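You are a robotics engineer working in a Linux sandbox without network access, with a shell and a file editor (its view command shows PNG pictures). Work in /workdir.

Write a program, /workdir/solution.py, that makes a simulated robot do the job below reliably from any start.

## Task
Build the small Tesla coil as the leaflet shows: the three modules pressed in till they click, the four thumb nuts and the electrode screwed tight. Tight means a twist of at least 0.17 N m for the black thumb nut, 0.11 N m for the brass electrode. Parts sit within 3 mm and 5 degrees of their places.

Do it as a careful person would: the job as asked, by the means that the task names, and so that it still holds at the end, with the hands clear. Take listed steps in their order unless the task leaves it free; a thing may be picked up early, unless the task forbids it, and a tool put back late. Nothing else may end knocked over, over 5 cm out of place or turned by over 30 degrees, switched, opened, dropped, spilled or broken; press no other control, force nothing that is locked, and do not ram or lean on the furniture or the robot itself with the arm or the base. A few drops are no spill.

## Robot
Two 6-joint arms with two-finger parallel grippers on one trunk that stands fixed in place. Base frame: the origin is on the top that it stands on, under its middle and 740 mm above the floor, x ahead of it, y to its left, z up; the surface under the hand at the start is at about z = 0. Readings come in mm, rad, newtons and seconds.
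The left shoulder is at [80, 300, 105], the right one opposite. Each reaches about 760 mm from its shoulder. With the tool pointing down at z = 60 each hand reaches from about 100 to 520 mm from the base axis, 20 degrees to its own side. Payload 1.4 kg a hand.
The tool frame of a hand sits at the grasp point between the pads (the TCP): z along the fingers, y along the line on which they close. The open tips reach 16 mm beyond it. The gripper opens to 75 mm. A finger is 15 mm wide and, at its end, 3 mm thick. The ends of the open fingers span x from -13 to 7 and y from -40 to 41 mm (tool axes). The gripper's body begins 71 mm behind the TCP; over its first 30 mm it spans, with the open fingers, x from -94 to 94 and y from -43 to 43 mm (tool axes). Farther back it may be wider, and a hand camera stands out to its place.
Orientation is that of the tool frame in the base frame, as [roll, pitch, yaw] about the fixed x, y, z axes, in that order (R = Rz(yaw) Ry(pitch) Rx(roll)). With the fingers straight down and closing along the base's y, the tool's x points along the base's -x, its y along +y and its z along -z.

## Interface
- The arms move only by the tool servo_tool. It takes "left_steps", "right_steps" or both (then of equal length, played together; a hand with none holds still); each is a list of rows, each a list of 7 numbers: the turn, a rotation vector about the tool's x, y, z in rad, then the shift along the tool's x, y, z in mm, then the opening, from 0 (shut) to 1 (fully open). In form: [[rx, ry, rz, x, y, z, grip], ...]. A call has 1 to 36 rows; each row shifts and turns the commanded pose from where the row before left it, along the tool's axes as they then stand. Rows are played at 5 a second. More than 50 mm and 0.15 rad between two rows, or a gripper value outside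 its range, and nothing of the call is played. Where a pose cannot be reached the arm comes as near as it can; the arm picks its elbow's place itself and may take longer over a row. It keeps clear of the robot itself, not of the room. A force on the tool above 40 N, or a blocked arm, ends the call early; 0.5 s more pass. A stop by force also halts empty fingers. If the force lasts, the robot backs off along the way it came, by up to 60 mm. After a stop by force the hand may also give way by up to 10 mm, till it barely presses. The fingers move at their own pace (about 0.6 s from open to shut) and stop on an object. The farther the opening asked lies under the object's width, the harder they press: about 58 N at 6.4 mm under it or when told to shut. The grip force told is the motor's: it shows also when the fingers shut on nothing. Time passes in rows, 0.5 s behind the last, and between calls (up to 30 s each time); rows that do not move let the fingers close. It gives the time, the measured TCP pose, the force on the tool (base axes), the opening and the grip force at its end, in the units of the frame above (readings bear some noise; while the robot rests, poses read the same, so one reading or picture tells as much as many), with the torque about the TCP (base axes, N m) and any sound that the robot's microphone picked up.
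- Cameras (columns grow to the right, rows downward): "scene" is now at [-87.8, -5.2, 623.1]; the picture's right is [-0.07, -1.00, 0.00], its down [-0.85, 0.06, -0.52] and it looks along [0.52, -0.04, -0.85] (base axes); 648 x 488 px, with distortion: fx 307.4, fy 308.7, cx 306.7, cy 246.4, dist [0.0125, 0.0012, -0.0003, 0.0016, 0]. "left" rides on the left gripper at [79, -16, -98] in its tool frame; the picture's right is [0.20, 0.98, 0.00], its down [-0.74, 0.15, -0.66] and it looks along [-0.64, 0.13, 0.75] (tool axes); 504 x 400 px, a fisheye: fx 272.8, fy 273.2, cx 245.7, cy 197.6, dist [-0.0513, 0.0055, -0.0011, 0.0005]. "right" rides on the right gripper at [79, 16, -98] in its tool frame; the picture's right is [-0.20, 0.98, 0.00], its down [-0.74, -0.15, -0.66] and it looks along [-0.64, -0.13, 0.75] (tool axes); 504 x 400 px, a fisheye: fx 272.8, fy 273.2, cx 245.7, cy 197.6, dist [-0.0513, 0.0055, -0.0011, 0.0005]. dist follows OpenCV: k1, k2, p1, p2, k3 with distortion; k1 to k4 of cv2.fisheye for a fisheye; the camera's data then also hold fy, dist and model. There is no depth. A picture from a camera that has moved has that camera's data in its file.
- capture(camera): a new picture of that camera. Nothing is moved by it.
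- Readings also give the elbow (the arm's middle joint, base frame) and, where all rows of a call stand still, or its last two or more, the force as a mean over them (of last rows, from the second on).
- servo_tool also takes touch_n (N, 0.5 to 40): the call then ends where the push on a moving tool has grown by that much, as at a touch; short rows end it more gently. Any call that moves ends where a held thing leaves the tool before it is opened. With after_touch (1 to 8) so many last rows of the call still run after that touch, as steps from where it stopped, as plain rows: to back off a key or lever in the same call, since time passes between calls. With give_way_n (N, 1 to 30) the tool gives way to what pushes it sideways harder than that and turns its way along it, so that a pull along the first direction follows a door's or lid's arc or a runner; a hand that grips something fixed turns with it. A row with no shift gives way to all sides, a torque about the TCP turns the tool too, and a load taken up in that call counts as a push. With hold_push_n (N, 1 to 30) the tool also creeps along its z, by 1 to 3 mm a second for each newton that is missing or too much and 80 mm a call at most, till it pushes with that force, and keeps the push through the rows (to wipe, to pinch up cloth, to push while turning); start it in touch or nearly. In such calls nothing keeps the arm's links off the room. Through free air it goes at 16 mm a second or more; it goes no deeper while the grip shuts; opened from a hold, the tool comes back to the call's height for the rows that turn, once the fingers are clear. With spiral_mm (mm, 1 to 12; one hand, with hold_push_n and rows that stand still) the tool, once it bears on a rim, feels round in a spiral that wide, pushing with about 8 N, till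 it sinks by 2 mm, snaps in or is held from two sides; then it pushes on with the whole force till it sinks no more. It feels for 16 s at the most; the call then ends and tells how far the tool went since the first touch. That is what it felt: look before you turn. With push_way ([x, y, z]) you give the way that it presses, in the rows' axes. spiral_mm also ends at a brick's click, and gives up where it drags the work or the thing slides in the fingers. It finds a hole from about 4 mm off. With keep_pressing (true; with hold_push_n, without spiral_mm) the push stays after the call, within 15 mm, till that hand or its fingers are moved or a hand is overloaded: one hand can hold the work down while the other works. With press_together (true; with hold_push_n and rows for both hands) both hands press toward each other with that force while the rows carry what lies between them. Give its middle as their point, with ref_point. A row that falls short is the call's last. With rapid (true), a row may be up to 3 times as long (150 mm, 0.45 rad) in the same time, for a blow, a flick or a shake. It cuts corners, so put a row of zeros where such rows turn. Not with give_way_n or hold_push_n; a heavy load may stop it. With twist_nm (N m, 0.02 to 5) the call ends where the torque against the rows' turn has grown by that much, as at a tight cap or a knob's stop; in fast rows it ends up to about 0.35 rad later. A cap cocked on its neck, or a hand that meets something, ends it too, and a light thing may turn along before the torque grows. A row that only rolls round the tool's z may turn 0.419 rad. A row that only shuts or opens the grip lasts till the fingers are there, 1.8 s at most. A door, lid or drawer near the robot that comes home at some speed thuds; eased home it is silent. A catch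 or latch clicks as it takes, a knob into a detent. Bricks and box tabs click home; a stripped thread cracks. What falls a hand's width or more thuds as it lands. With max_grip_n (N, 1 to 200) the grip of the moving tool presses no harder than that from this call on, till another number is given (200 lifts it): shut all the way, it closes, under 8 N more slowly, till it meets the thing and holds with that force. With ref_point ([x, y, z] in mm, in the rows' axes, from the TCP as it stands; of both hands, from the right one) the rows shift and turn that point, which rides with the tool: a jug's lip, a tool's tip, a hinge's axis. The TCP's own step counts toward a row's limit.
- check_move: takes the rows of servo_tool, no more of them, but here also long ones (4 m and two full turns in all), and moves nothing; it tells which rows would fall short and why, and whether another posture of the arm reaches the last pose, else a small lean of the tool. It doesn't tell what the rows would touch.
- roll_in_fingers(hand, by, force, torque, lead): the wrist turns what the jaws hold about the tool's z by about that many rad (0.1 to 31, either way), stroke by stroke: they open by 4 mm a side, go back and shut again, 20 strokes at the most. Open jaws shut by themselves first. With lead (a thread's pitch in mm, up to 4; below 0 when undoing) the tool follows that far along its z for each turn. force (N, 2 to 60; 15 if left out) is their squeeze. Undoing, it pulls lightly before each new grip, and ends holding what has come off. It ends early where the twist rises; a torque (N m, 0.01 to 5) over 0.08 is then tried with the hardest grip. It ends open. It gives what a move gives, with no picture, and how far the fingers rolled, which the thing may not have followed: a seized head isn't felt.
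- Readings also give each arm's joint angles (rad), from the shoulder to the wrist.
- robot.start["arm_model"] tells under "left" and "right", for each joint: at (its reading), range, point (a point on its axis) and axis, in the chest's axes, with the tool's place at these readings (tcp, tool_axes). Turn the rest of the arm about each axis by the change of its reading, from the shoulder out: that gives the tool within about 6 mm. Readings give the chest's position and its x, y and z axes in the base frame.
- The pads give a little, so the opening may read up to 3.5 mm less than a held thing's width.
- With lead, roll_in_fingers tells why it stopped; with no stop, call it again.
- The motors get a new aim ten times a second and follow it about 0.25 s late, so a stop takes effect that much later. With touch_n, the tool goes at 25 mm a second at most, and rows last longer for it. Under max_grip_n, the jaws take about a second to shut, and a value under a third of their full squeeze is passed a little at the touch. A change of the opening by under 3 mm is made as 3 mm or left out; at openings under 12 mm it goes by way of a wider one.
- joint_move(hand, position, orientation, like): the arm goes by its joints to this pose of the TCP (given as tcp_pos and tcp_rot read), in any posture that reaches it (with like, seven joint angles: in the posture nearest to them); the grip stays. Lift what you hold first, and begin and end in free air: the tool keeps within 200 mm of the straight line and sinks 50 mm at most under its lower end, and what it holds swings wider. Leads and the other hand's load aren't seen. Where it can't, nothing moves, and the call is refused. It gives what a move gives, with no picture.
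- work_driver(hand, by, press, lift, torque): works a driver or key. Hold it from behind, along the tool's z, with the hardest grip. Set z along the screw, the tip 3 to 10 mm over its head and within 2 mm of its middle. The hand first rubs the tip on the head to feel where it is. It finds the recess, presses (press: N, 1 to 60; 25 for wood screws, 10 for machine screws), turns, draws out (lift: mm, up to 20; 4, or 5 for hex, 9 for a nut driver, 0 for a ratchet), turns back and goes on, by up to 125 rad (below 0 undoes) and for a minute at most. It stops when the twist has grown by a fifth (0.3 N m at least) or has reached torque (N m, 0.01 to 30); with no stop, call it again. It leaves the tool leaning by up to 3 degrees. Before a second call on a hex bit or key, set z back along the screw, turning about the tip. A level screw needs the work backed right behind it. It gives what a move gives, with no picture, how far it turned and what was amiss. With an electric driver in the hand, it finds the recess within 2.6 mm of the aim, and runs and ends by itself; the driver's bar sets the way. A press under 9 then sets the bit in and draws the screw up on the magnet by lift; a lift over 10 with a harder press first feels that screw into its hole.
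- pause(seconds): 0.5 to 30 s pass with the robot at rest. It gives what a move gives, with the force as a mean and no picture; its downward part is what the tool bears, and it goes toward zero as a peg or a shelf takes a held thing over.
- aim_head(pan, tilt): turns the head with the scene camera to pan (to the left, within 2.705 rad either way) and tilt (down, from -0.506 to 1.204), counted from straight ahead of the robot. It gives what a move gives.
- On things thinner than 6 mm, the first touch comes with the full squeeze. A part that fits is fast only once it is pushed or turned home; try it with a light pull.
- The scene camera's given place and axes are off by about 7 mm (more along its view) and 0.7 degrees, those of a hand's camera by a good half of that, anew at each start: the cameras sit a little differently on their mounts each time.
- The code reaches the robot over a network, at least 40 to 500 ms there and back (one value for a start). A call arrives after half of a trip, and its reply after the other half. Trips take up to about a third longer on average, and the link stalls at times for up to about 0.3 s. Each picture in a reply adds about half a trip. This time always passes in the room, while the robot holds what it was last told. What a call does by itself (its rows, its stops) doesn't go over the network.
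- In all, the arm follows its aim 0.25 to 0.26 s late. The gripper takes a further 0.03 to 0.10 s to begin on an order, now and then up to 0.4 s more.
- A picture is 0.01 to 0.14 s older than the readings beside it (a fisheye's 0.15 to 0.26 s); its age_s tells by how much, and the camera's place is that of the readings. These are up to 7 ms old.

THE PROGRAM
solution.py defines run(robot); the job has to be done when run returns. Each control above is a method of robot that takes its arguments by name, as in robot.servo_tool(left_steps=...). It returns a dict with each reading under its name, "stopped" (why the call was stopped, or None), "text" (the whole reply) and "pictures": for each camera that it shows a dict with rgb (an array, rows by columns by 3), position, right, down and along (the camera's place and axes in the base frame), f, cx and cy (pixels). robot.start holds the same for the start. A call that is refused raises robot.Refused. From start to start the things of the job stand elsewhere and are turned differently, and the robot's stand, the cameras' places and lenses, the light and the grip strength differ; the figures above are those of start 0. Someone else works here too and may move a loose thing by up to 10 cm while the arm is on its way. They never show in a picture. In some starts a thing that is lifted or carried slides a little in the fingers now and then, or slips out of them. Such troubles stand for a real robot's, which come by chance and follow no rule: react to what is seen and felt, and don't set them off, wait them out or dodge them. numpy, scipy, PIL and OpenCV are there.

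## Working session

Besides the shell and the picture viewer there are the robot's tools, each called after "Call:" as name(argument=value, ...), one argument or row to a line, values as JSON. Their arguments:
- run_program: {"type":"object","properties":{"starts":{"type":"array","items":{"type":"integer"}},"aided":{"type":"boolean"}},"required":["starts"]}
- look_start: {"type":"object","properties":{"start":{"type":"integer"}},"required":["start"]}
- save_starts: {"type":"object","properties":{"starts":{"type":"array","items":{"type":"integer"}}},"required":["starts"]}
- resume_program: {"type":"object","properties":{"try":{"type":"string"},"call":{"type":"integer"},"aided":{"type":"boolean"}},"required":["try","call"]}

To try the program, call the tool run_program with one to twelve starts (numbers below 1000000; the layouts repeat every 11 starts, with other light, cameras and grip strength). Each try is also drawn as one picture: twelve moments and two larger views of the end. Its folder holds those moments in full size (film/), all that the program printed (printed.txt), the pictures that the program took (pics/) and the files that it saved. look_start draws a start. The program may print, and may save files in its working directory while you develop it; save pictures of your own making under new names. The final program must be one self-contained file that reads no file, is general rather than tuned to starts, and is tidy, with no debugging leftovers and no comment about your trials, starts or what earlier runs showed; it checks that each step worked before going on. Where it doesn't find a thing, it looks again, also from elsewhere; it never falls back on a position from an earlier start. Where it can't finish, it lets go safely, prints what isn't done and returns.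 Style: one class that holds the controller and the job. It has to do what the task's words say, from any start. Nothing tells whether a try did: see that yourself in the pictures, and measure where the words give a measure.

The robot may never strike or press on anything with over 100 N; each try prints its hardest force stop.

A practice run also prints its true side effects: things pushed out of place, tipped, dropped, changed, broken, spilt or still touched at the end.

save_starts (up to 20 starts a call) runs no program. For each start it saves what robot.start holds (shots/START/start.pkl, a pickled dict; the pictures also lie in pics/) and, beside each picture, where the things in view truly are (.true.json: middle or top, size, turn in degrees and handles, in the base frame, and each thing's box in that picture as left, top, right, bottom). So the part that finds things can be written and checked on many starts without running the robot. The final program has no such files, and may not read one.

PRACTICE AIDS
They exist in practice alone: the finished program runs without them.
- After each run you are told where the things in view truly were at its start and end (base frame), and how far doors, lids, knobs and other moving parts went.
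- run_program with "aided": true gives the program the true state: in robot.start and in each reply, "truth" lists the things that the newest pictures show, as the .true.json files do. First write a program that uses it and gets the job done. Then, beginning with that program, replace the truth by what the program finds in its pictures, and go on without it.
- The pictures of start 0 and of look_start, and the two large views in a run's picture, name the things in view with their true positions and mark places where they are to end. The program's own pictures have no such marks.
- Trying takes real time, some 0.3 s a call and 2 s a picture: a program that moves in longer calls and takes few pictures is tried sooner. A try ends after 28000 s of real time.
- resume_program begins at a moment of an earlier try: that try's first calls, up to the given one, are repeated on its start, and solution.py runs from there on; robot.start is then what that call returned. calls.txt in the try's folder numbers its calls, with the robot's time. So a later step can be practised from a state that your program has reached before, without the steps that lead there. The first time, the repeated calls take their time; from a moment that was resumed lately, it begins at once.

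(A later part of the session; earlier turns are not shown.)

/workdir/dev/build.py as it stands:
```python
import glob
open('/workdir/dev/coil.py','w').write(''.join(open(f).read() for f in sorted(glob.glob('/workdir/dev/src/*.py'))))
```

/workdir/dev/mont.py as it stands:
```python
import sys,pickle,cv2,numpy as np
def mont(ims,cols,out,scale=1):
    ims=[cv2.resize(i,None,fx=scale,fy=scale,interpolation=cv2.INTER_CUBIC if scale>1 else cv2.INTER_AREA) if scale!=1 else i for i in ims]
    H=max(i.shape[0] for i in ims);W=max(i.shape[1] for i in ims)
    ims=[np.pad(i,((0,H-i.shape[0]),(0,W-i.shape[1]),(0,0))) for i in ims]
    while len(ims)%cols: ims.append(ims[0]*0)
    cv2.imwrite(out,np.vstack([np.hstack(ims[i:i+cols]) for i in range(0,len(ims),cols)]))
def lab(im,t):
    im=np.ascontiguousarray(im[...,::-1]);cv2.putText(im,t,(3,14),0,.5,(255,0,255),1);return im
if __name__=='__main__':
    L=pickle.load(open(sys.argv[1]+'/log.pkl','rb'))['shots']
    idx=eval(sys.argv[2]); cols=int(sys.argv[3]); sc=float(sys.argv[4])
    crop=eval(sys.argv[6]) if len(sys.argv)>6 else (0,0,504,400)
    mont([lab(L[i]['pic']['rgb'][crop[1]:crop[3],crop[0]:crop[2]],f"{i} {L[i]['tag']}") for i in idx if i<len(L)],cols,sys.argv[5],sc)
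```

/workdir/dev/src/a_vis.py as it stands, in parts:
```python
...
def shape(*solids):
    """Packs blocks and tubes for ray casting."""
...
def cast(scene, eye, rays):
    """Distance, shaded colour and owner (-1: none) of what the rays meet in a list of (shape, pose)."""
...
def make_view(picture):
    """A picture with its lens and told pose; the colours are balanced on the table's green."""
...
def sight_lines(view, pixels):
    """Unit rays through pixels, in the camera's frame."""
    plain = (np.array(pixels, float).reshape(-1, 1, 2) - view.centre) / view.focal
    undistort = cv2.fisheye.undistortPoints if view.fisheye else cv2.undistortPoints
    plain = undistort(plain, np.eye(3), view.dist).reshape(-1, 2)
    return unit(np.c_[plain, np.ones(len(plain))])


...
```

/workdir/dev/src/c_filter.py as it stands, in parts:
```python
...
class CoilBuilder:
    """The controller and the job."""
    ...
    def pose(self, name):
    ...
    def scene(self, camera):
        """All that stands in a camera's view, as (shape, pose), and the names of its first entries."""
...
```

```bash
cd /workdir; cat dev/src/c_filter.py; cat dev/tdet.py
```

```text
# An arm's errors: a shift and a turn at each joint, the joints' sag under gravity, and a passing wobble of the tool.
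JOINT_ERRORS = np.array([(1.5, 1.5, 1.0, 0.012, 0.015, 0.02)] + [(0.6, 0.6, 0.8, 0.003, 0.003, 0.003)] * 5)
JOINT_ERRORS[np.arange(1, 6), 3 + np.array(JOINT_AXES[1:])] = 0.015, 0.015, 0.03, 0.05, 0.06
SAG = np.array([0.001, 0.002, 0.002, 0.008, 0.008, 0.001])
WOBBLE = np.array([0.5, 0.5, 0.5, 0.002, 0.002, 0.002])
LINK_WEIGHTS = (14.0, 10.0, 7.0, 9.0)
WORK_AREA = np.array([(60, -690), (640, 690)])


class Setback(Exception):
    """A step did not go as planned and may be tried again."""


class CoilBuilder:
    """The controller and the job."""

    def __init__(self, robot):
        self.robot = robot
        self.readings = dict(robot.start)
        chest = np.array(robot.start["chest position"])
        self.arms = {hand: read_arm(robot.start["arm_model"][hand], chest) for hand in HANDS}
        self.covariance = np.zeros((0, 0))
        self.things = {}
        for hand, side in zip(HANDS, (1, -1)):
            arm = self.arms[hand]
            arm.errors = np.zeros(48)
            arm.slot = self.new_slot(np.r_[JOINT_ERRORS.ravel(), SAG, WOBBLE])
            arm.opening, arm.held, arm.bulk = FULL_OPENING, None, wrist_and_camera(side)
            arm.fingers = fingers(self.readings[hand + "_width"])
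            mount = inverse(self.reading(hand)) @ make_view(robot.start["pictures"][hand]).pose
            self.add(hand + " camera", None, hand, mount, (3.5, 3.5, 3.5, 0.005, 0.005, 0.005))
            self.add(hand + " fingers", None, hand, np.eye(4), np.zeros(6))
        self.add("scene camera", None, None, make_view(robot.start["pictures"]["scene"]).pose, (5, 5, 5, 0.008, 0.008, 0.008))

    # ------------------------------------------------------------ what is where

    def new_slot(self, sigmas):
        size = len(self.covariance)
        self.covariance = np.pad(self.covariance, (0, len(sigmas)))
        self.covariance[size:, size:] = np.diag(np.square(sigmas))
        return slice(size, size + len(sigmas))

    def add(self, name, kind_name, parent, local, sigmas):
        """Enters a thing, or enters it afresh, with its pose in the frame of its parent (None: the room)."""
        slot = self.things[name].slot if name in self.things else self.new_slot(sigmas)
        self.covariance[slot, :], self.covariance[:, slot] = 0, 0
        self.covariance[slot, slot] = np.diag(np.square(sigmas))
        self.things[name] = SimpleNamespace(kind=kind_name, parent=parent, local=local, slot=slot, lost=False)

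    def loosen(self, name, sigmas):
        """Allows for a thing having moved a little."""
        slot = self.things[name].slot
        self.covariance[slot, slot] += np.diag(np.square(sigmas))

    def hand_over(self, name, parent):
        """Lets a thing ride with another parent from now on, and keeps what is known of its pose."""
        thing = self.things[name]
        pose, above = self.pose(name), self.pose(parent)
        change = np.kron(np.eye(2), above[:3, :3].T) @ self.relative_slope(name, parent)
        transfer = np.eye(len(self.covariance))
        transfer[thing.slot] = change
        self.covariance = transfer @ self.covariance @ transfer.T
        thing.parent, thing.local = parent, inverse(above) @ pose

    def reading(self, hand):
        turn = Rotation.from_euler("xyz", self.readings[hand + "_tcp_rot"]).as_rotvec()
        return frame(self.readings[hand + "_tcp_pos"], turn)

    def arm_error(self, hand, reading):
        """The transform from a tool pose as read to the true one, and its slope by the arm's errors."""
        arm = self.arms[hand]
        links = arm_links(arm, arm_angles(arm, reading))
        places = [link[:3, 3] for link in links]
        masses = ((places[1] + places[2]) / 2, (places[2] + places[3]) / 2, places[3], carry(reading, (-44, 0, -110)))
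        error, slope = np.eye(4), np.zeros((6, 48))
        for j, link in enumerate(links[:6] + [reading]):
            turn = link[:3, :3]
            lever = np.block([[turn, cross_matrix(link[:3, 3]) @ turn], [np.zeros((3, 3)), turn]])
            own = slice(6 * j, 6 * j + 6) if j < 6 else slice(42, 48)
            step, slope[:, own] = arm.errors[own].copy(), lever
            if j < 6:
                moment = sum(weight * (mass - places[j]) for weight, mass, last in zip(LINK_WEIGHTS, masses, (1, 2, 3, 5))
                             if last >= j) / 1000
                torque = turn[:, JOINT_AXES[j]] @ (-moment[1], moment[0], 0)
                step[3 + JOINT_AXES[j]] += arm.errors[36 + j] * torque
                slope[:, 36 + j] = lever[:, 3 + JOINT_AXES[j]] * torque
            error = error @ link @ frame(step[:3], step[3:]) @ inverse(link)
        return error, slope

    def reading_for(self, hand, pose):
        """What the arm reads when its tool truly has this pose."""
        reading = pose
        for _ in range(3):
            reading = inverse(self.arm_error(hand, reading)[0]) @ pose
        return reading

    def pose(self, name):
        if name is None:
            return np.eye(4)
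        if name in HANDS:
            arm = self.arms[name]
            key = (*self.readings[name + "_tcp_pos"], *self.readings[name + "_tcp_rot"], *arm.errors)
            if getattr(arm, "key", None) != key:
                arm.key, (error, arm.slope) = key, self.arm_error(name, self.reading(name))
                arm.pose = error @ self.reading(name)
            return arm.pose
        return self.pose(self.things[name].parent) @ self.things[name].local

    def slope(self, name):
        """How a thing moves (as a twist about the room's origin) with each unknown of the filter."""
        if name is None or name in HANDS:
            slope = np.zeros((6, len(self.covariance)))
            if name:
                self.pose(name)
                slope[:, self.arms[name].slot] = self.arms[name].slope
            return slope
        thing = self.things[name]
        slope, turn = self.slope(thing.parent), self.pose(thing.parent)[:3, :3]
        slope[:, thing.slot] += np.block([[turn, cross_matrix(self.pose(name)[:3, 3]) @ turn], [np.zeros((3, 3)), turn]])
        return slope

    def relative_slope(self, name, other):
        """The same for the step (as nudge takes it) by which a thing moves against another."""
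        slope = self.slope(name) - self.slope(other)
        slope[:3] -= cross_matrix(self.pose(name)[:3, 3]) @ slope[3:]
        return slope

    def learn(self, slope, matrix, vector, floor):
        """Takes in evidence on slope @ unknowns, given as an information matrix and vector, plus noise floor."""
        lever = self.covariance @ slope.T
        mixer = np.linalg.inv(np.eye(len(vector)) + matrix @ (slope @ lever + np.diag(np.square(floor))))
        change = lever @ mixer @ vector
        self.covariance -= lever @ mixer @ matrix @ lever.T
        self.covariance = (self.covariance + self.covariance.T) / 2
        for arm in self.arms.values():
            arm.errors += change[arm.slot]
        for thing in self.things.values():
            thing.local = nudge(thing.local, change[thing.slot])

    def let_wobble(self, hand, travelled):
        """The passing part of an arm's error is the less known the farther the arm has gone."""
        arm, kept = self.arms[hand], np.exp(-travelled / 80)
        slot = slice(arm.slot.stop - 6, arm.slot.stop)
        arm.errors[42:] *= kept
        self.covariance[slot, :] *= kept
        self.covariance[:, slot] *= kept
        self.covariance[slot, slot] += np.diag((1 - kept * kept) * WOBBLE ** 2)

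    # ------------------------------------------------------------ seeing

    def parts(self, kind_name=None):
        """The names of the things whose places are known."""
        return [name for name, thing in self.things.items()
                if thing.kind and not thing.lost and kind_name in (None, thing.kind)]

    def body(self, name):
        thing = self.things[name]
        return KINDS[thing.kind].body if thing.kind else self.arms[thing.parent].fingers

    def arm_bodies(self, hand, angles=None):
        """An arm's column and links, without the hand, as (shape, pose)."""
        arm = self.arms[hand]
        links = arm_links(arm, arm_angles(arm, self.reading(hand)) if angles is None else angles)
        return [(COLUMN, frame(arm.foot * (1, 1, 0))), (UPPER_ARM, links[1]), (FOREARM, links[2]), (WRIST, links[3])]

    def scene(self, camera):
        """All that stands in a camera's view, as (shape, pose), and the names of its first entries."""
        names = [hand + " fingers" for hand in HANDS] + self.parts()
        scene = [(self.body(name), self.pose(name)) for name in names] + [(MAST, np.eye(4))]
        for hand in HANDS:
            if hand != camera:
                scene += self.arm_bodies(hand) + [(self.arms[hand].bulk, self.pose(hand))]
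        return scene, names

    def capture(self, camera):
        return make_view(self.robot.capture(camera=camera)["pictures"][camera])

    def sight(self, view, camera, name):
        """Fits one thing to a picture and learns from it. True: seen; False: not there; None: out of sight."""
        scene, names = self.scene(camera)
        eye, slope = self.pose(camera + " camera"), self.relative_slope(name, camera + " camera")
        body, pose = scene[names.index(name)]
        pixel = np.linalg.norm(carry(pose, body.middle) - eye[:3, 3]) / view.focal[0]
        floor = pixel * np.r_[0.2, 0.2, 0.2, np.full(3, 0.15 / body.reach)]
        fit = fit_body(view, eye, scene, names.index(name), slope @ self.covariance @ slope.T + np.diag(floor ** 2))
        self.last_fit = fit
        if fit is None or fit.count < 14:
            return None
        if fit.match < 0.33 or fit.strain > 6:
            return False
        self.learn(slope, fit.matrix, fit.vector, floor)
        return True

    def likely_places(self, view, camera, kind_name, foot, count):
        """Where on the table a patch of a kind's size has its colour, best first, leaving out what is known."""
        spec, cell = KINDS[kind_name], 4.0
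        xs, ys = (np.arange(low, high, cell) for low, high in WORK_AREA.T + np.array([(0, 100), (0, 0)]))
        grid = np.stack([*np.meshgrid(xs, ys, indexing="ij"), np.full((len(xs), len(ys)), foot + spec.height)], -1)
        eye = self.pose(camera + " camera")
        local = carry(inverse(eye), grid)
        pixels = project(view, local)
        likeness = np.exp(-((tint(read_at(view.rgb, pixels)) - tint(np.array(spec.colour))) ** 2).sum(-1) / (2 * 0.2 ** 2))
        likeness *= in_picture(view, pixels) & (local[..., 2] > 0)
        some = np.flatnonzero(likeness > 0.05)
        met = cast(self.scene(camera)[0], eye[:3, 3], unit(grid.reshape(-1, 3)[some] - eye[:3, 3]))
        hidden = np.isfinite(met[0]) & (met[0] < np.linalg.norm(local.reshape(-1, 3)[some], axis=1) + spec.radius)
        likeness.ravel()[some[hidden]] = 0
        inner, outer = (cv2.GaussianBlur(likeness, (0, 0), k * spec.radius / cell) for k in (0.55, 1.3))
        score, places = inner - 0.8 * outer, []
        for _ in range(count):
            i, j = np.unravel_index(score.argmax(), score.shape)
            if score[i, j] < 0.02:
                break
            places.append((xs[i], ys[j]))
            score[np.hypot(grid[..., 0] - xs[i], grid[..., 1] - ys[j]) < 1.2 * spec.radius] = 0
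        return places

    def search(self, view, camera, name, kind_name):
        """Looks all over a picture for a thing that stands on the table and enters it. Tells whether it is there."""
        spec, eye = KINDS[kind_name], self.pose(camera + " camera")
        scene, names = self.scene(camera)
        sigmas = np.array([3 + spec.radius / 6, 3 + spec.radius / 6, 0, 0, 0, 0.15 if spec.turn else 0])
        facing = yaw_of(self.pose("base")) if "base" in names else -np.pi / 2
        yaws = facing + (np.arange(-spec.turn / 2 + 0.17, spec.turn / 2, 0.35) if spec.turn else np.zeros(1))
        trials = []
        for x, y in self.likely_places(view, camera, kind_name, 0, 2 if spec.radius > 40 else 6):
            rough = []
            for yaw in yaws:
                pose = flat(x, y, 0, yaw)
                edges = visible_edges(view, eye, scene + [(spec.body, pose)], len(scene), 2.5)
                if len(edges.points) > 5:
                    poses = nudged_many(pose, np.random.default_rng(0).normal(size=(200, 6)) * sigmas)
                    match = edge_match(view, edges, *edge_pixels(view, edges, inverse(eye) @ poses), 2.0).mean(1)
                    rough.append((match.max(), poses[match.argmax()]))
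            trials += sorted(rough, key=lambda trial: -trial[0])[:2]
        best = (0.0, None)
        for _, pose in sorted(trials, key=lambda trial: -trial[0])[:6]:
            fit = fit_body(view, eye, scene + [(spec.body, pose)], len(scene), np.diag((0.6 * sigmas) ** 2))
            if fit and fit.count > 10 and fit.match > best[0]:
                pose = nudge(pose, fit.step)
                if all(distance_between(spec.body, pose, *other) > -3 for other in scene):
                    best = (fit.match, pose)
        self.last_search = best[0]
        if best[0] < 0.36:
            return False
        yaw = facing + (wrap((yaw_of(best[1]) - facing) * 2 * np.pi / spec.turn) * spec.turn / (2 * np.pi) if spec.turn else 0)
        self.add(name, kind_name, None, flat(*best[1][:2, 3], 0, yaw), (10, 10, 0.1, 0.001, 0.001, 0.1 if spec.turn else 0))
        self.sight(view, camera, name)
        return True
import sys; sys.path.insert(0,'/workdir/dev')
from coil import *
import pickle,time,json
from mont import mont
NM={'coil base':'base','white insulator':'insulator','brown deck plate':'deck','red primary coil':'primary','slim secondary coil':'secondary','brass collar':'collar','small toroid':'toroid','finned bridge module':'bridge','yellow tank capacitor':'tank','blue driver module':'driver','black thumb nut':'nut','brass electrode':'electrode','insulator rack':'rack','coil leaflet':'leaflet'}
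def overlay(b,view,cam,s=2,names=None):
    im=cv2.resize(np.clip(view.rgb,0,255).astype(np.uint8)[...,::-1],None,fx=s,fy=s,interpolation=cv2.INTER_CUBIC)
    sc,nn=b.scene(cam);eye=b.pose(cam+' camera')
    for i,n in enumerate(nn):
        if names and n not in names: continue
        e=visible_edges(view,eye,sc,i,1.3)
        if len(e.points):
            for p in edge_pixels(view,e,inverse(eye)@sc[i][1])[0]: cv2.circle(im,tuple(np.int32(((p+.5)*s-.5)*16)),10,(255,0,255),-1,cv2.LINE_AA,4)
    return im
if __name__=='__main__':
  ims=[]
  for s in eval(sys.argv[1]):
    D=pickle.load(open(f'runs/004_start{s}/log.pkl','rb'));L=D['shots']
    b=CoilBuilder(SimpleNamespace(start=D['start']));q=L[1];b.readings.update(q['r'])
    T={(NM[t['name']],*t['centre'][:2]):t['yaw'] for x in L for t in x['r']['truth']}
    v=make_view(q['pic']);o=[];t0=time.time()
    for k in ['base','leaflet','deck','rack','toroid','secondary','primary','tank','driver','bridge','insulator','electrode','collar','nut']:
        for i in range(KINDS[k].count):
            n=f'{k} {i}' if KINDS[k].count>1 else k
            if k=='insulator':
                if 'rack' not in b.things: continue
                b.add(n,k,'rack',flat(*PEGS[i],10),(.5,.5,.1,.005,.005,0));b.sight(v,'scene',n);ok=True;b.last_search=b.last_fit.match if b.last_fit else 0
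            else: ok=b.search(v,'scene',n,k)
            if ok:
                p=b.pose(n);c=[(np.hypot(x-p[0,3],y-p[1,3]),np.degrees(wrap(np.radians(yw)-yaw_of(p)))) for (kk,x,y),yw in T.items() if kk==k]
                d=min(c) if c else (-1,0)
                o.append(f'{k[:3]} {b.last_search:.2f}/{d[0]:.0f}'+(f'/{d[1]:.0f}' if KINDS[k].turn and c else ''))
            else: o.append(f'{k[:3]} NO {b.last_search:.2f}')
    print(s,round(time.time()-t0),' | '.join(o))
    ims.append(overlay(b,v,'scene')[160:720,100:1100])
  mont(ims[:4],2,'v/a.png')
```

```bash
cd /workdir; cat dev/mont.py; python3 dev/build.py; time python3 dev/tdet.py "[0,1,2,3]"; ls start0/pics runs/004_start0 shots/0 shots/0/pics
```

```text
import sys,pickle,cv2,numpy as np
def mont(ims,cols,out,scale=1):
    ims=[cv2.resize(i,None,fx=scale,fy=scale,interpolation=cv2.INTER_CUBIC if scale>1 else cv2.INTER_AREA) if scale!=1 else i for i in ims]
    H=max(i.shape[0] for i in ims);W=max(i.shape[1] for i in ims)
    ims=[np.pad(i,((0,H-i.shape[0]),(0,W-i.shape[1]),(0,0))) for i in ims]
    while len(ims)%cols: ims.append(ims[0]*0)
    cv2.imwrite(out,np.vstack([np.hstack(ims[i:i+cols]) for i in range(0,len(ims),cols)]))
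def lab(im,t):
    im=np.ascontiguousarray(im[...,::-1]);cv2.putText(im,t,(3,14),0,.5,(255,0,255),1);return im
if __name__=='__main__':
    L=pickle.load(open(sys.argv[1]+'/log.pkl','rb'))['shots']
    idx=eval(sys.argv[2]); cols=int(sys.argv[3]); sc=float(sys.argv[4])
    crop=eval(sys.argv[6]) if len(sys.argv)>6 else (0,0,504,400)
    mont([lab(L[i]['pic']['rgb'][crop[1]:crop[3],crop[0]:crop[2]],f"{i} {L[i]['tag']}") for i in idx if i<len(L)],cols,sys.argv[5],sc)
0 6 bas 0.53/14/-0 | lea NO 0.17 | dec 0.61/14/0 | rac NO 0.25 | tor NO 0.05 | sec 0.64/13 | pri 0.57/14 | tan 0.37/15/-8 | dri 0.63/15/1 | bri 0.44/14/-1 | ele 0.47/-1 | col 0.60/13 | nut 0.79/108 | nut 0.78/17 | nut 0.76/16 | nut 0.64/15
1 5 bas 0.56/4/1 | lea NO 0.17 | dec 0.44/3/0 | rac 0.48/-1 | tor NO 0.05 | sec 0.62/2 | pri NO 0.00 | tan 0.46/2/8 | dri 0.59/2/1 | bri 0.57/0/3 | ins 0.45/5 | ins 0.43/5 | ins 0.42/5 | ins 0.50/5 | ele 0.37/-1 | col 0.43/3 | nut 0.67/5 | nut 0.66/4 | nut 0.65/5 | nut 0.38/354
2 5 bas 0.60/3/0 | lea NO 0.26 | dec 0.53/4/0 | rac 0.44/-1 | tor NO 0.06 | sec 0.63/5 | pri 0.63/5 | tan 0.48/2/1 | dri 0.52/3/-1 | bri NO 0.24 | ins 0.50/2 | ins 0.48/2 | ins 0.47/2 | ins 0.54/3 | ele 0.41/-1 | col 0.49/5 | nut 0.66/3 | nut 0.64/93 | nut 0.61/3 | nut 0.57/1
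3 6 bas 0.55/7/0 | lea NO 0.15 | dec 0.61/7/0 | rac NO 0.30 | tor 0.47/4 | sec 0.61/6 | pri NO 0.00 | tan NO 0.00 | dri 0.73/8/-0 | bri 0.55/6/2 | ele 0.37/-1 | col 0.57/6 | nut 0.79/9 | nut 0.78/9 | nut 0.75/9 | nut NO 0.34
runs/004_start0:
calls.txt
film
film.png
log.pkl
pics
printed.txt
solution.py

shots/0:
pics
start.pkl

shots/0/pics:
000_left.json
000_left.png
000_left.true.json
000_right.json
000_right.png
000_right.true.json
000_scene.json
000_scene.png
000_scene.true.json

start0/pics:
000_left.json
000_left.png
000_right.json
000_right.png
000_scene.json
000_scene.png
real	0m23.460s
user	0m23.149s
sys	0m0.409s
```

View /workdir/v/a.png

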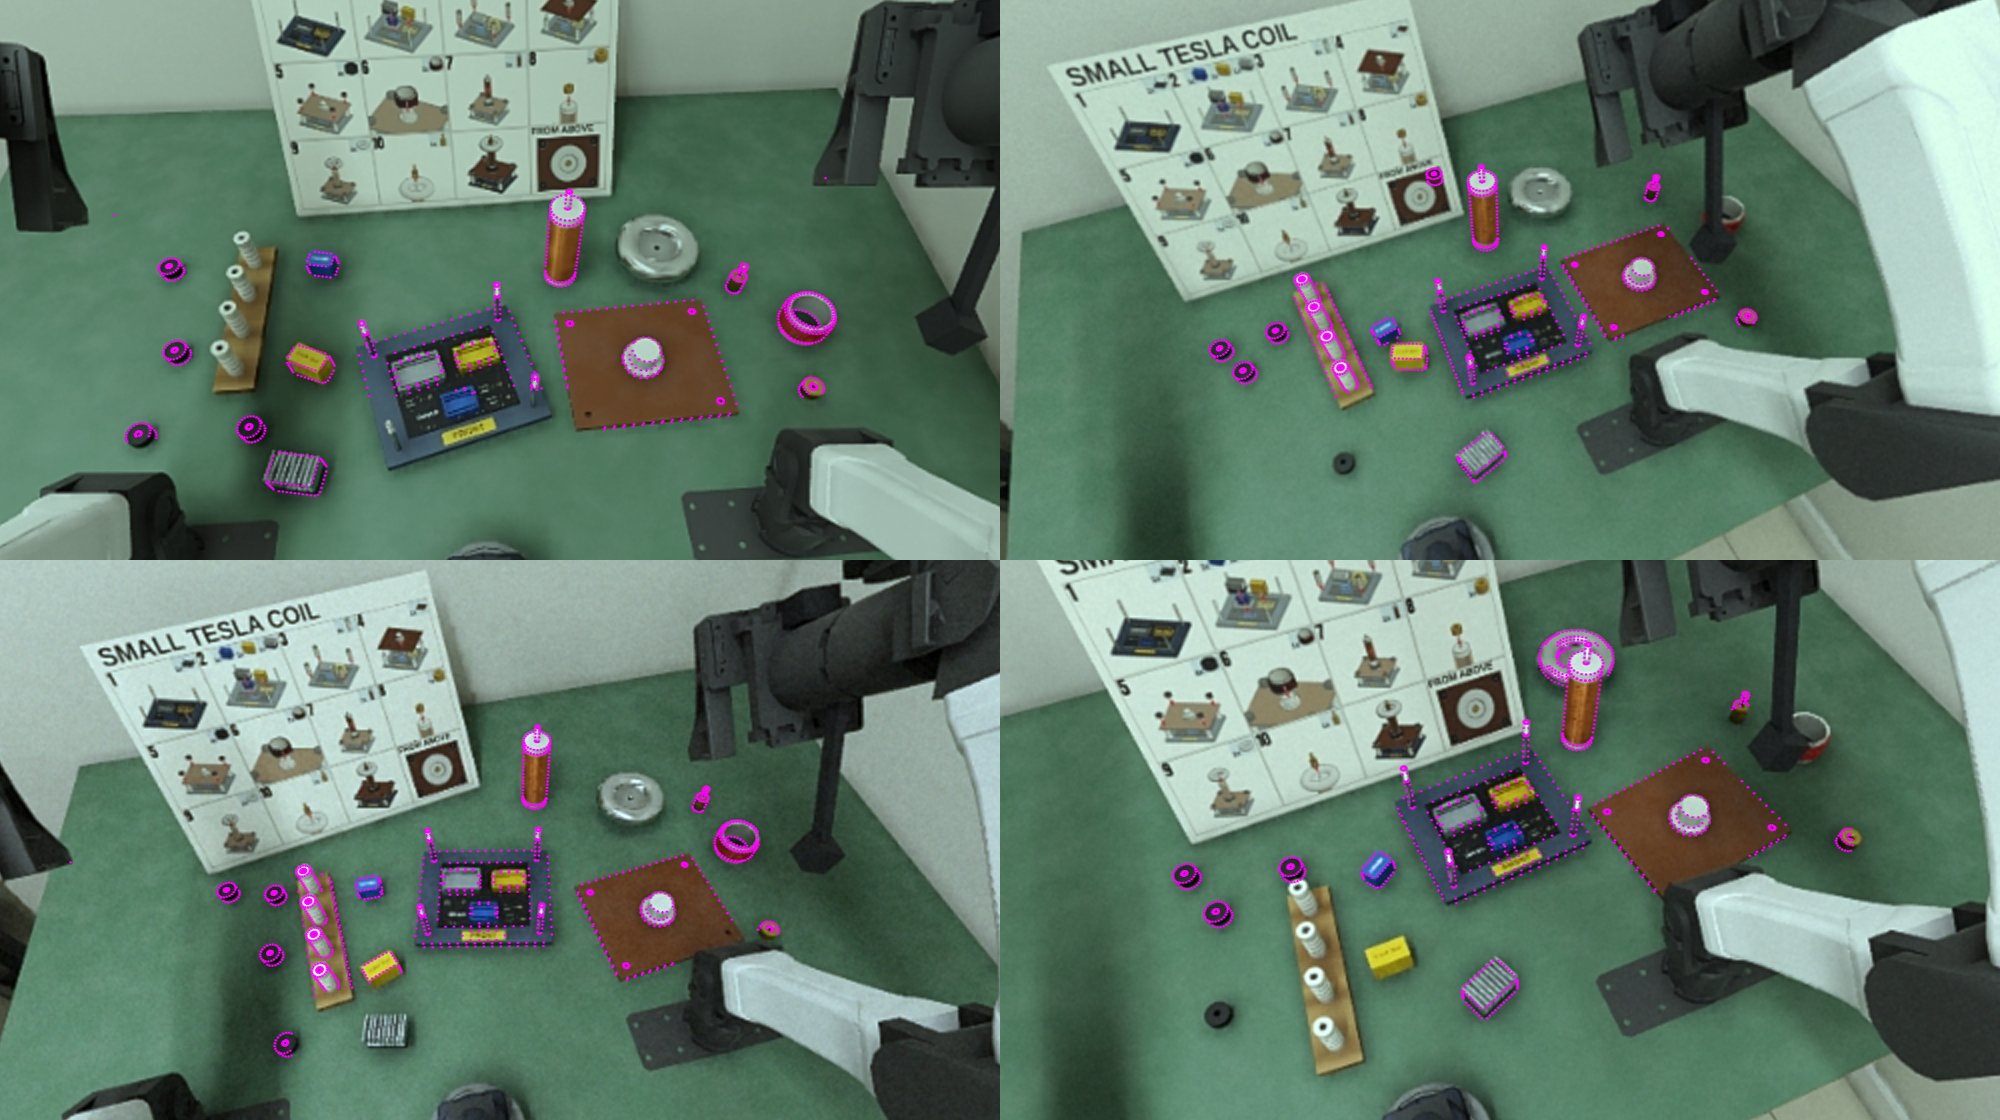

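```bash
cd /workdir; cat > dev/tarm.py <<'E'
from tdet import *
def sil(b,v,cam,s=2):
    H,W=v.rgb.shape[:2];px=np.stack(np.meshgrid(np.arange(W),np.arange(H)),-1).reshape(-1,2)
    eye=b.pose(cam+' camera');sc,nn=b.scene(cam)
    own=cast(sc,eye[:3,3],sight_lines(v,px)@eye[:3,:3].T)[2].reshape(H,W)
    im=cv2.resize(np.clip(v.rgb*1.25,0,255).astype(np.uint8)[...,::-1],None,fx=s,fy=s,interpolation=cv2.INTER_CUBIC)
    o=cv2.resize(own.astype(np.int16),None,fx=s,fy=s,interpolation=cv2.INTER_NEAREST)
    e=(o!=np.roll(o,1,0))|(o!=np.roll(o,1,1));im[e]=(255,0,255)
    return im
if __name__=='__main__':
    ims=[]
    for s,i in eval(sys.argv[1]):
        D=pickle.load(open(f'runs/004_start{s}/log.pkl','rb'));q=D['shots'][i]
        b=CoilBuilder(SimpleNamespace(start=D['start']));b.readings.update(q['r'])
        ims.append(sil(b,make_view(q['pic']),'scene'))
    mont(ims,2,'v/a.png',.75)
E
python3 dev/tarm.py "[(0,0),(0,1),(0,2),(0,3)]"
```

```text
(no output)
```

View /workdir/v/a.png

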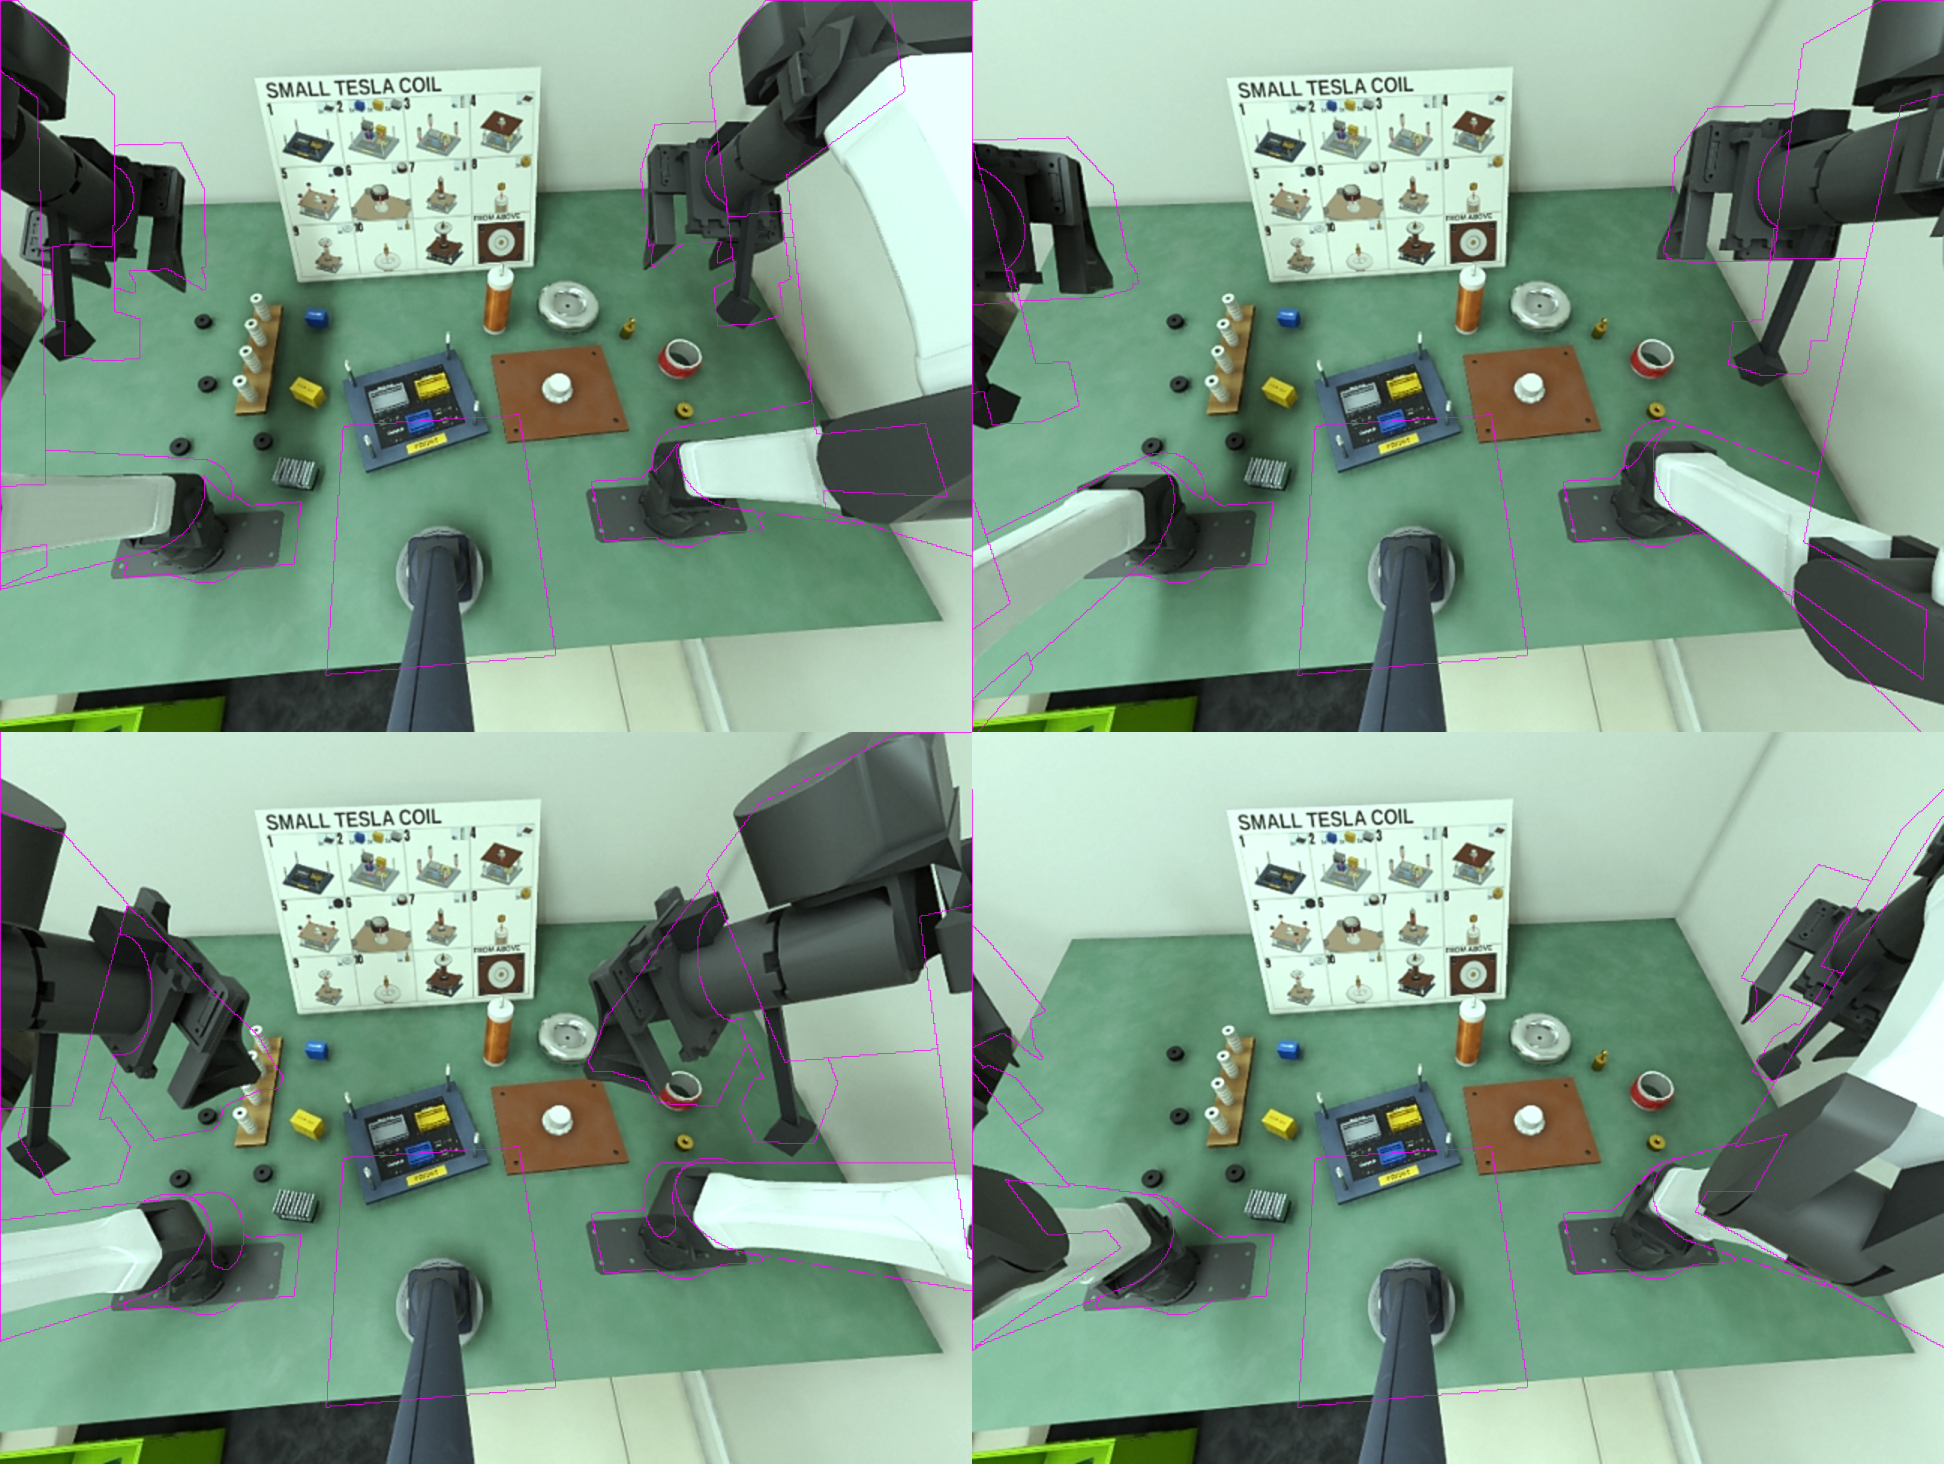

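```bash
cd /workdir; python3 - <<'E'
import pickle
L=pickle.load(open('runs/003_start0/log.pkl','rb'))['shots']
print([(i,q['tag']) for i,q in enumerate(L)])
E
sed -n 1,41p dev/geo.py
```

```text
[(0, 'rack'), (1, 'base'), (2, 'base'), (3, 'base'), (4, 'base low'), (5, 'base low'), (6, 'grip'), (7, 'base'), (8, 'base lean'), (9, 'leaf'), (10, 'leaf'), (11, 'leaf'), (12, 'mod'), (13, 'yellow'), (14, 'yellow'), (15, 'mod'), (16, 'fin'), (17, 'fin'), (18, 'mod'), (19, 'nut'), (20, 'mod'), (21, 'ins'), (22, 'park'), (23, 'deck'), (24, 'deck'), (25, 'deck'), (26, 'sec'), (27, 'sec'), (28, 'sec'), (29, 'sec'), (30, 'tor'), (31, 'tor'), (32, 'elec'), (33, 'elec'), (34, 'prim'), (35, 'prim'), (36, 'collar'), (37, 'collar'), (38, 'base'), (39, 'base'), (40, 'base'), (41, 'base'), (42, 'gripper'), (43, 'x'), (44, 'gripper'), (45, 'x'), (46, 'gripper')]
from vis import *
WHITE,YELLOW,BLUE,GREY,BLACK,BROWN=(225,225,222),(205,170,25),(30,85,195),(140,143,152),(45,45,47),(145,80,52)
SLATE,BRASS,RED,COPPER,WOOD,STEEL=(70,82,112),(165,125,35),(215,45,45),(230,125,50),(175,130,75),(235,232,228)
G=dict(px=180,py=150,pz=13,rx=75,ry=60,tz=81,tr=3,t0=62,pcx=126,pcy=105,pcz=14.5,sz=25.7,wall=2.5,gx=-32.3,gy=16.5,gl=52,gw=36,yx=35,yy=16.5,yl=46,yw=28,bx=0,by=-34.2,bl=36,bw=26,lx=57,ly=-64.7,lw=13.3,
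 dx=180,dy=150,dz=5,hr=3.6,hx=75,hy=60,fr=22,fz=11,ur=16,uz=31,
 nr=12.3,nz=13,nb=3,ir=8.5,ib=3.5,iz=48,cr=11,cz=12,cb=3.5,
 pr=25.5,pb=23,pz1=34,wr=28.5,w0=4,w1=28,sr=19,s0=8,s1=114,s2=122,s3=144,str_=3,
 er=9,e1=24,e2=38,es=2,eb=4,e3=44.5,yz0=3,yz1=34,yL=40,yW=22,bz0=3,bz1=26,bL=30,bW=20,gz0=3,gz1=12,gz2=34,gL=46,gW=30,
 wz=15,wb=3.5,wR=25)
def socket(x,y,l,w,g,c):
    t=g.wall
    return [box(x+s*(l-t)/2,y,g.pcz,g.sz,t,w,c) for s in(-1,1)]+[box(x,y+s*(w-t)/2,g.pcz,g.sz,l,t,c) for s in(-1,1)]+[box(x,y,g.pcz,g.pcz+1,l-t,w-t,tuple(.7*np.array(c)))]
def models(G):
    g=SimpleNamespace(**G);M={}
    C=[(-1,-1),(1,-1),(1,1),(-1,1)]
    M['coil base']=shape(box(0,0,3,g.pz,g.px,g.py,SLATE),box(0,0,g.pz-1,g.pcz,g.pcx,g.pcy,(35,35,35)),box(0,g.ly,g.pz-1,g.pz+.2,g.lx,g.lw,YELLOW),
      *socket(g.gx,g.gy,g.gl,g.gw,g,GREY),*socket(g.yx,g.yy,g.yl,g.yw,g,YELLOW),*socket(g.bx,g.by,g.bl,g.bw,g,BLUE),
      *[Tube(a*g.rx,b*g.ry,g.t0,g.tz,g.tr,0,(280,277,272)) for a,b in C],*[Tube(a*g.rx,b*g.ry,g.pz,g.t0,2.9,0,(105,130,140)) for a,b in C])
    M['brown deck plate']=shape(box(0,0,0,g.dz,g.dx,g.dy,BROWN),*[Tube(a*g.hx,b*g.hy,g.dz-.1,g.dz+.05,g.hr,0,(35,28,22)) for a,b in C],Tube(0,0,g.dz,g.fz,g.fr,0,WHITE),Tube(0,0,g.fz,g.uz,g.ur,0,WHITE))
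    M['black thumb nut']=shape(Tube(0,0,0,g.nz,g.nr,0,(58,58,60)),Tube(0,0,g.nz-.1,g.nz+.05,g.nb,0,(8,8,8)))
    M['white insulator']=shape(Tube(0,0,0,g.iz,g.ir,0,WHITE),Tube(0,0,g.iz-.1,g.iz+.05,g.ib,0,(50,48,45)))
    M['brass collar']=shape(Tube(0,0,0,g.cz,g.cr,0,BRASS),Tube(0,0,g.cz-.1,g.cz+.05,g.cb,0,(30,25,10)))
    M['red primary coil']=shape(Tube(0,0,0,g.pz1,g.pr,g.pb,WHITE),Tube(0,0,g.w0,g.w1,g.wr,g.pr,RED))
    M['slim secondary coil']=shape(Tube(0,0,0,g.s0,g.sr,0,WHITE),Tube(0,0,g.s0,g.s1,g.sr,0,COPPER),Tube(0,0,g.s1,g.s2,g.sr,0,WHITE),Tube(0,0,g.s2,g.s3,g.str_,0,STEEL))
    M['brass electrode']=shape(Tube(0,0,0,g.e1,g.er,0,BRASS),Tube(0,0,g.e1,g.e2,g.es,0,(220,165,45)),Tube(0,0,g.e2,g.e3-1.5,g.eb,0,(220,165,45)))
    M['yellow tank capacitor']=shape(box(0,0,g.yz0,g.yz1,g.yL,g.yW,YELLOW))
    M['blue driver module']=shape(box(0,0,g.bz0,g.bz1,g.bL,g.bW,BLUE))
    M['finned bridge module']=shape(box(0,0,g.gz0,g.gz2,g.gL,g.gW,(130,130,135)))
    M['small toroid']=shape(Tube(0,0,g.wz-.1,g.wz,g.wb,0,(10,10,10)),Tube(0,0,g.wz-2,g.wz-.05,g.wR,0,(150,150,150)))
    return M
def fingers(w):
    c=(45,45,45)
    return shape(*[wedge(-72,(-62,9,*sorted((s*(w/2-1),s*(w/2+32)))),17,(-12,8,*sorted((s*(w/2-1),s*(w/2+4)))),c) for s in(-1,1)],box(-45,0,-130,-70,100,170,c))
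def draw(view,cam,scene,idx,s=2,im=None):
    im=cv2.resize(np.clip(view.rgb,0,255).astype(np.uint8)[...,::-1],None,fx=s,fy=s,interpolation=cv2.INTER_CUBIC) if im is None else im
    for i in idx:
        e=visible_edges(view,cam,scene,i)
        if len(e.points)==0: continue
        px,n=edge_pixels(view,e,inverse(cam)@scene[i][1])
        for p in px: cv2.circle(im,tuple(np.int32(((p+.5)*s-.5)*16)),8 if s<3 else 14,(255,0,255),-1,cv2.LINE_AA,4)
    return im
```

```bash
cd /workdir; python3 dev/mont.py runs/003_start0 "[16,17,13,19,21,30]" 3 2 v/a.png "(110,90,410,330)"
```

```text
(no output)
```

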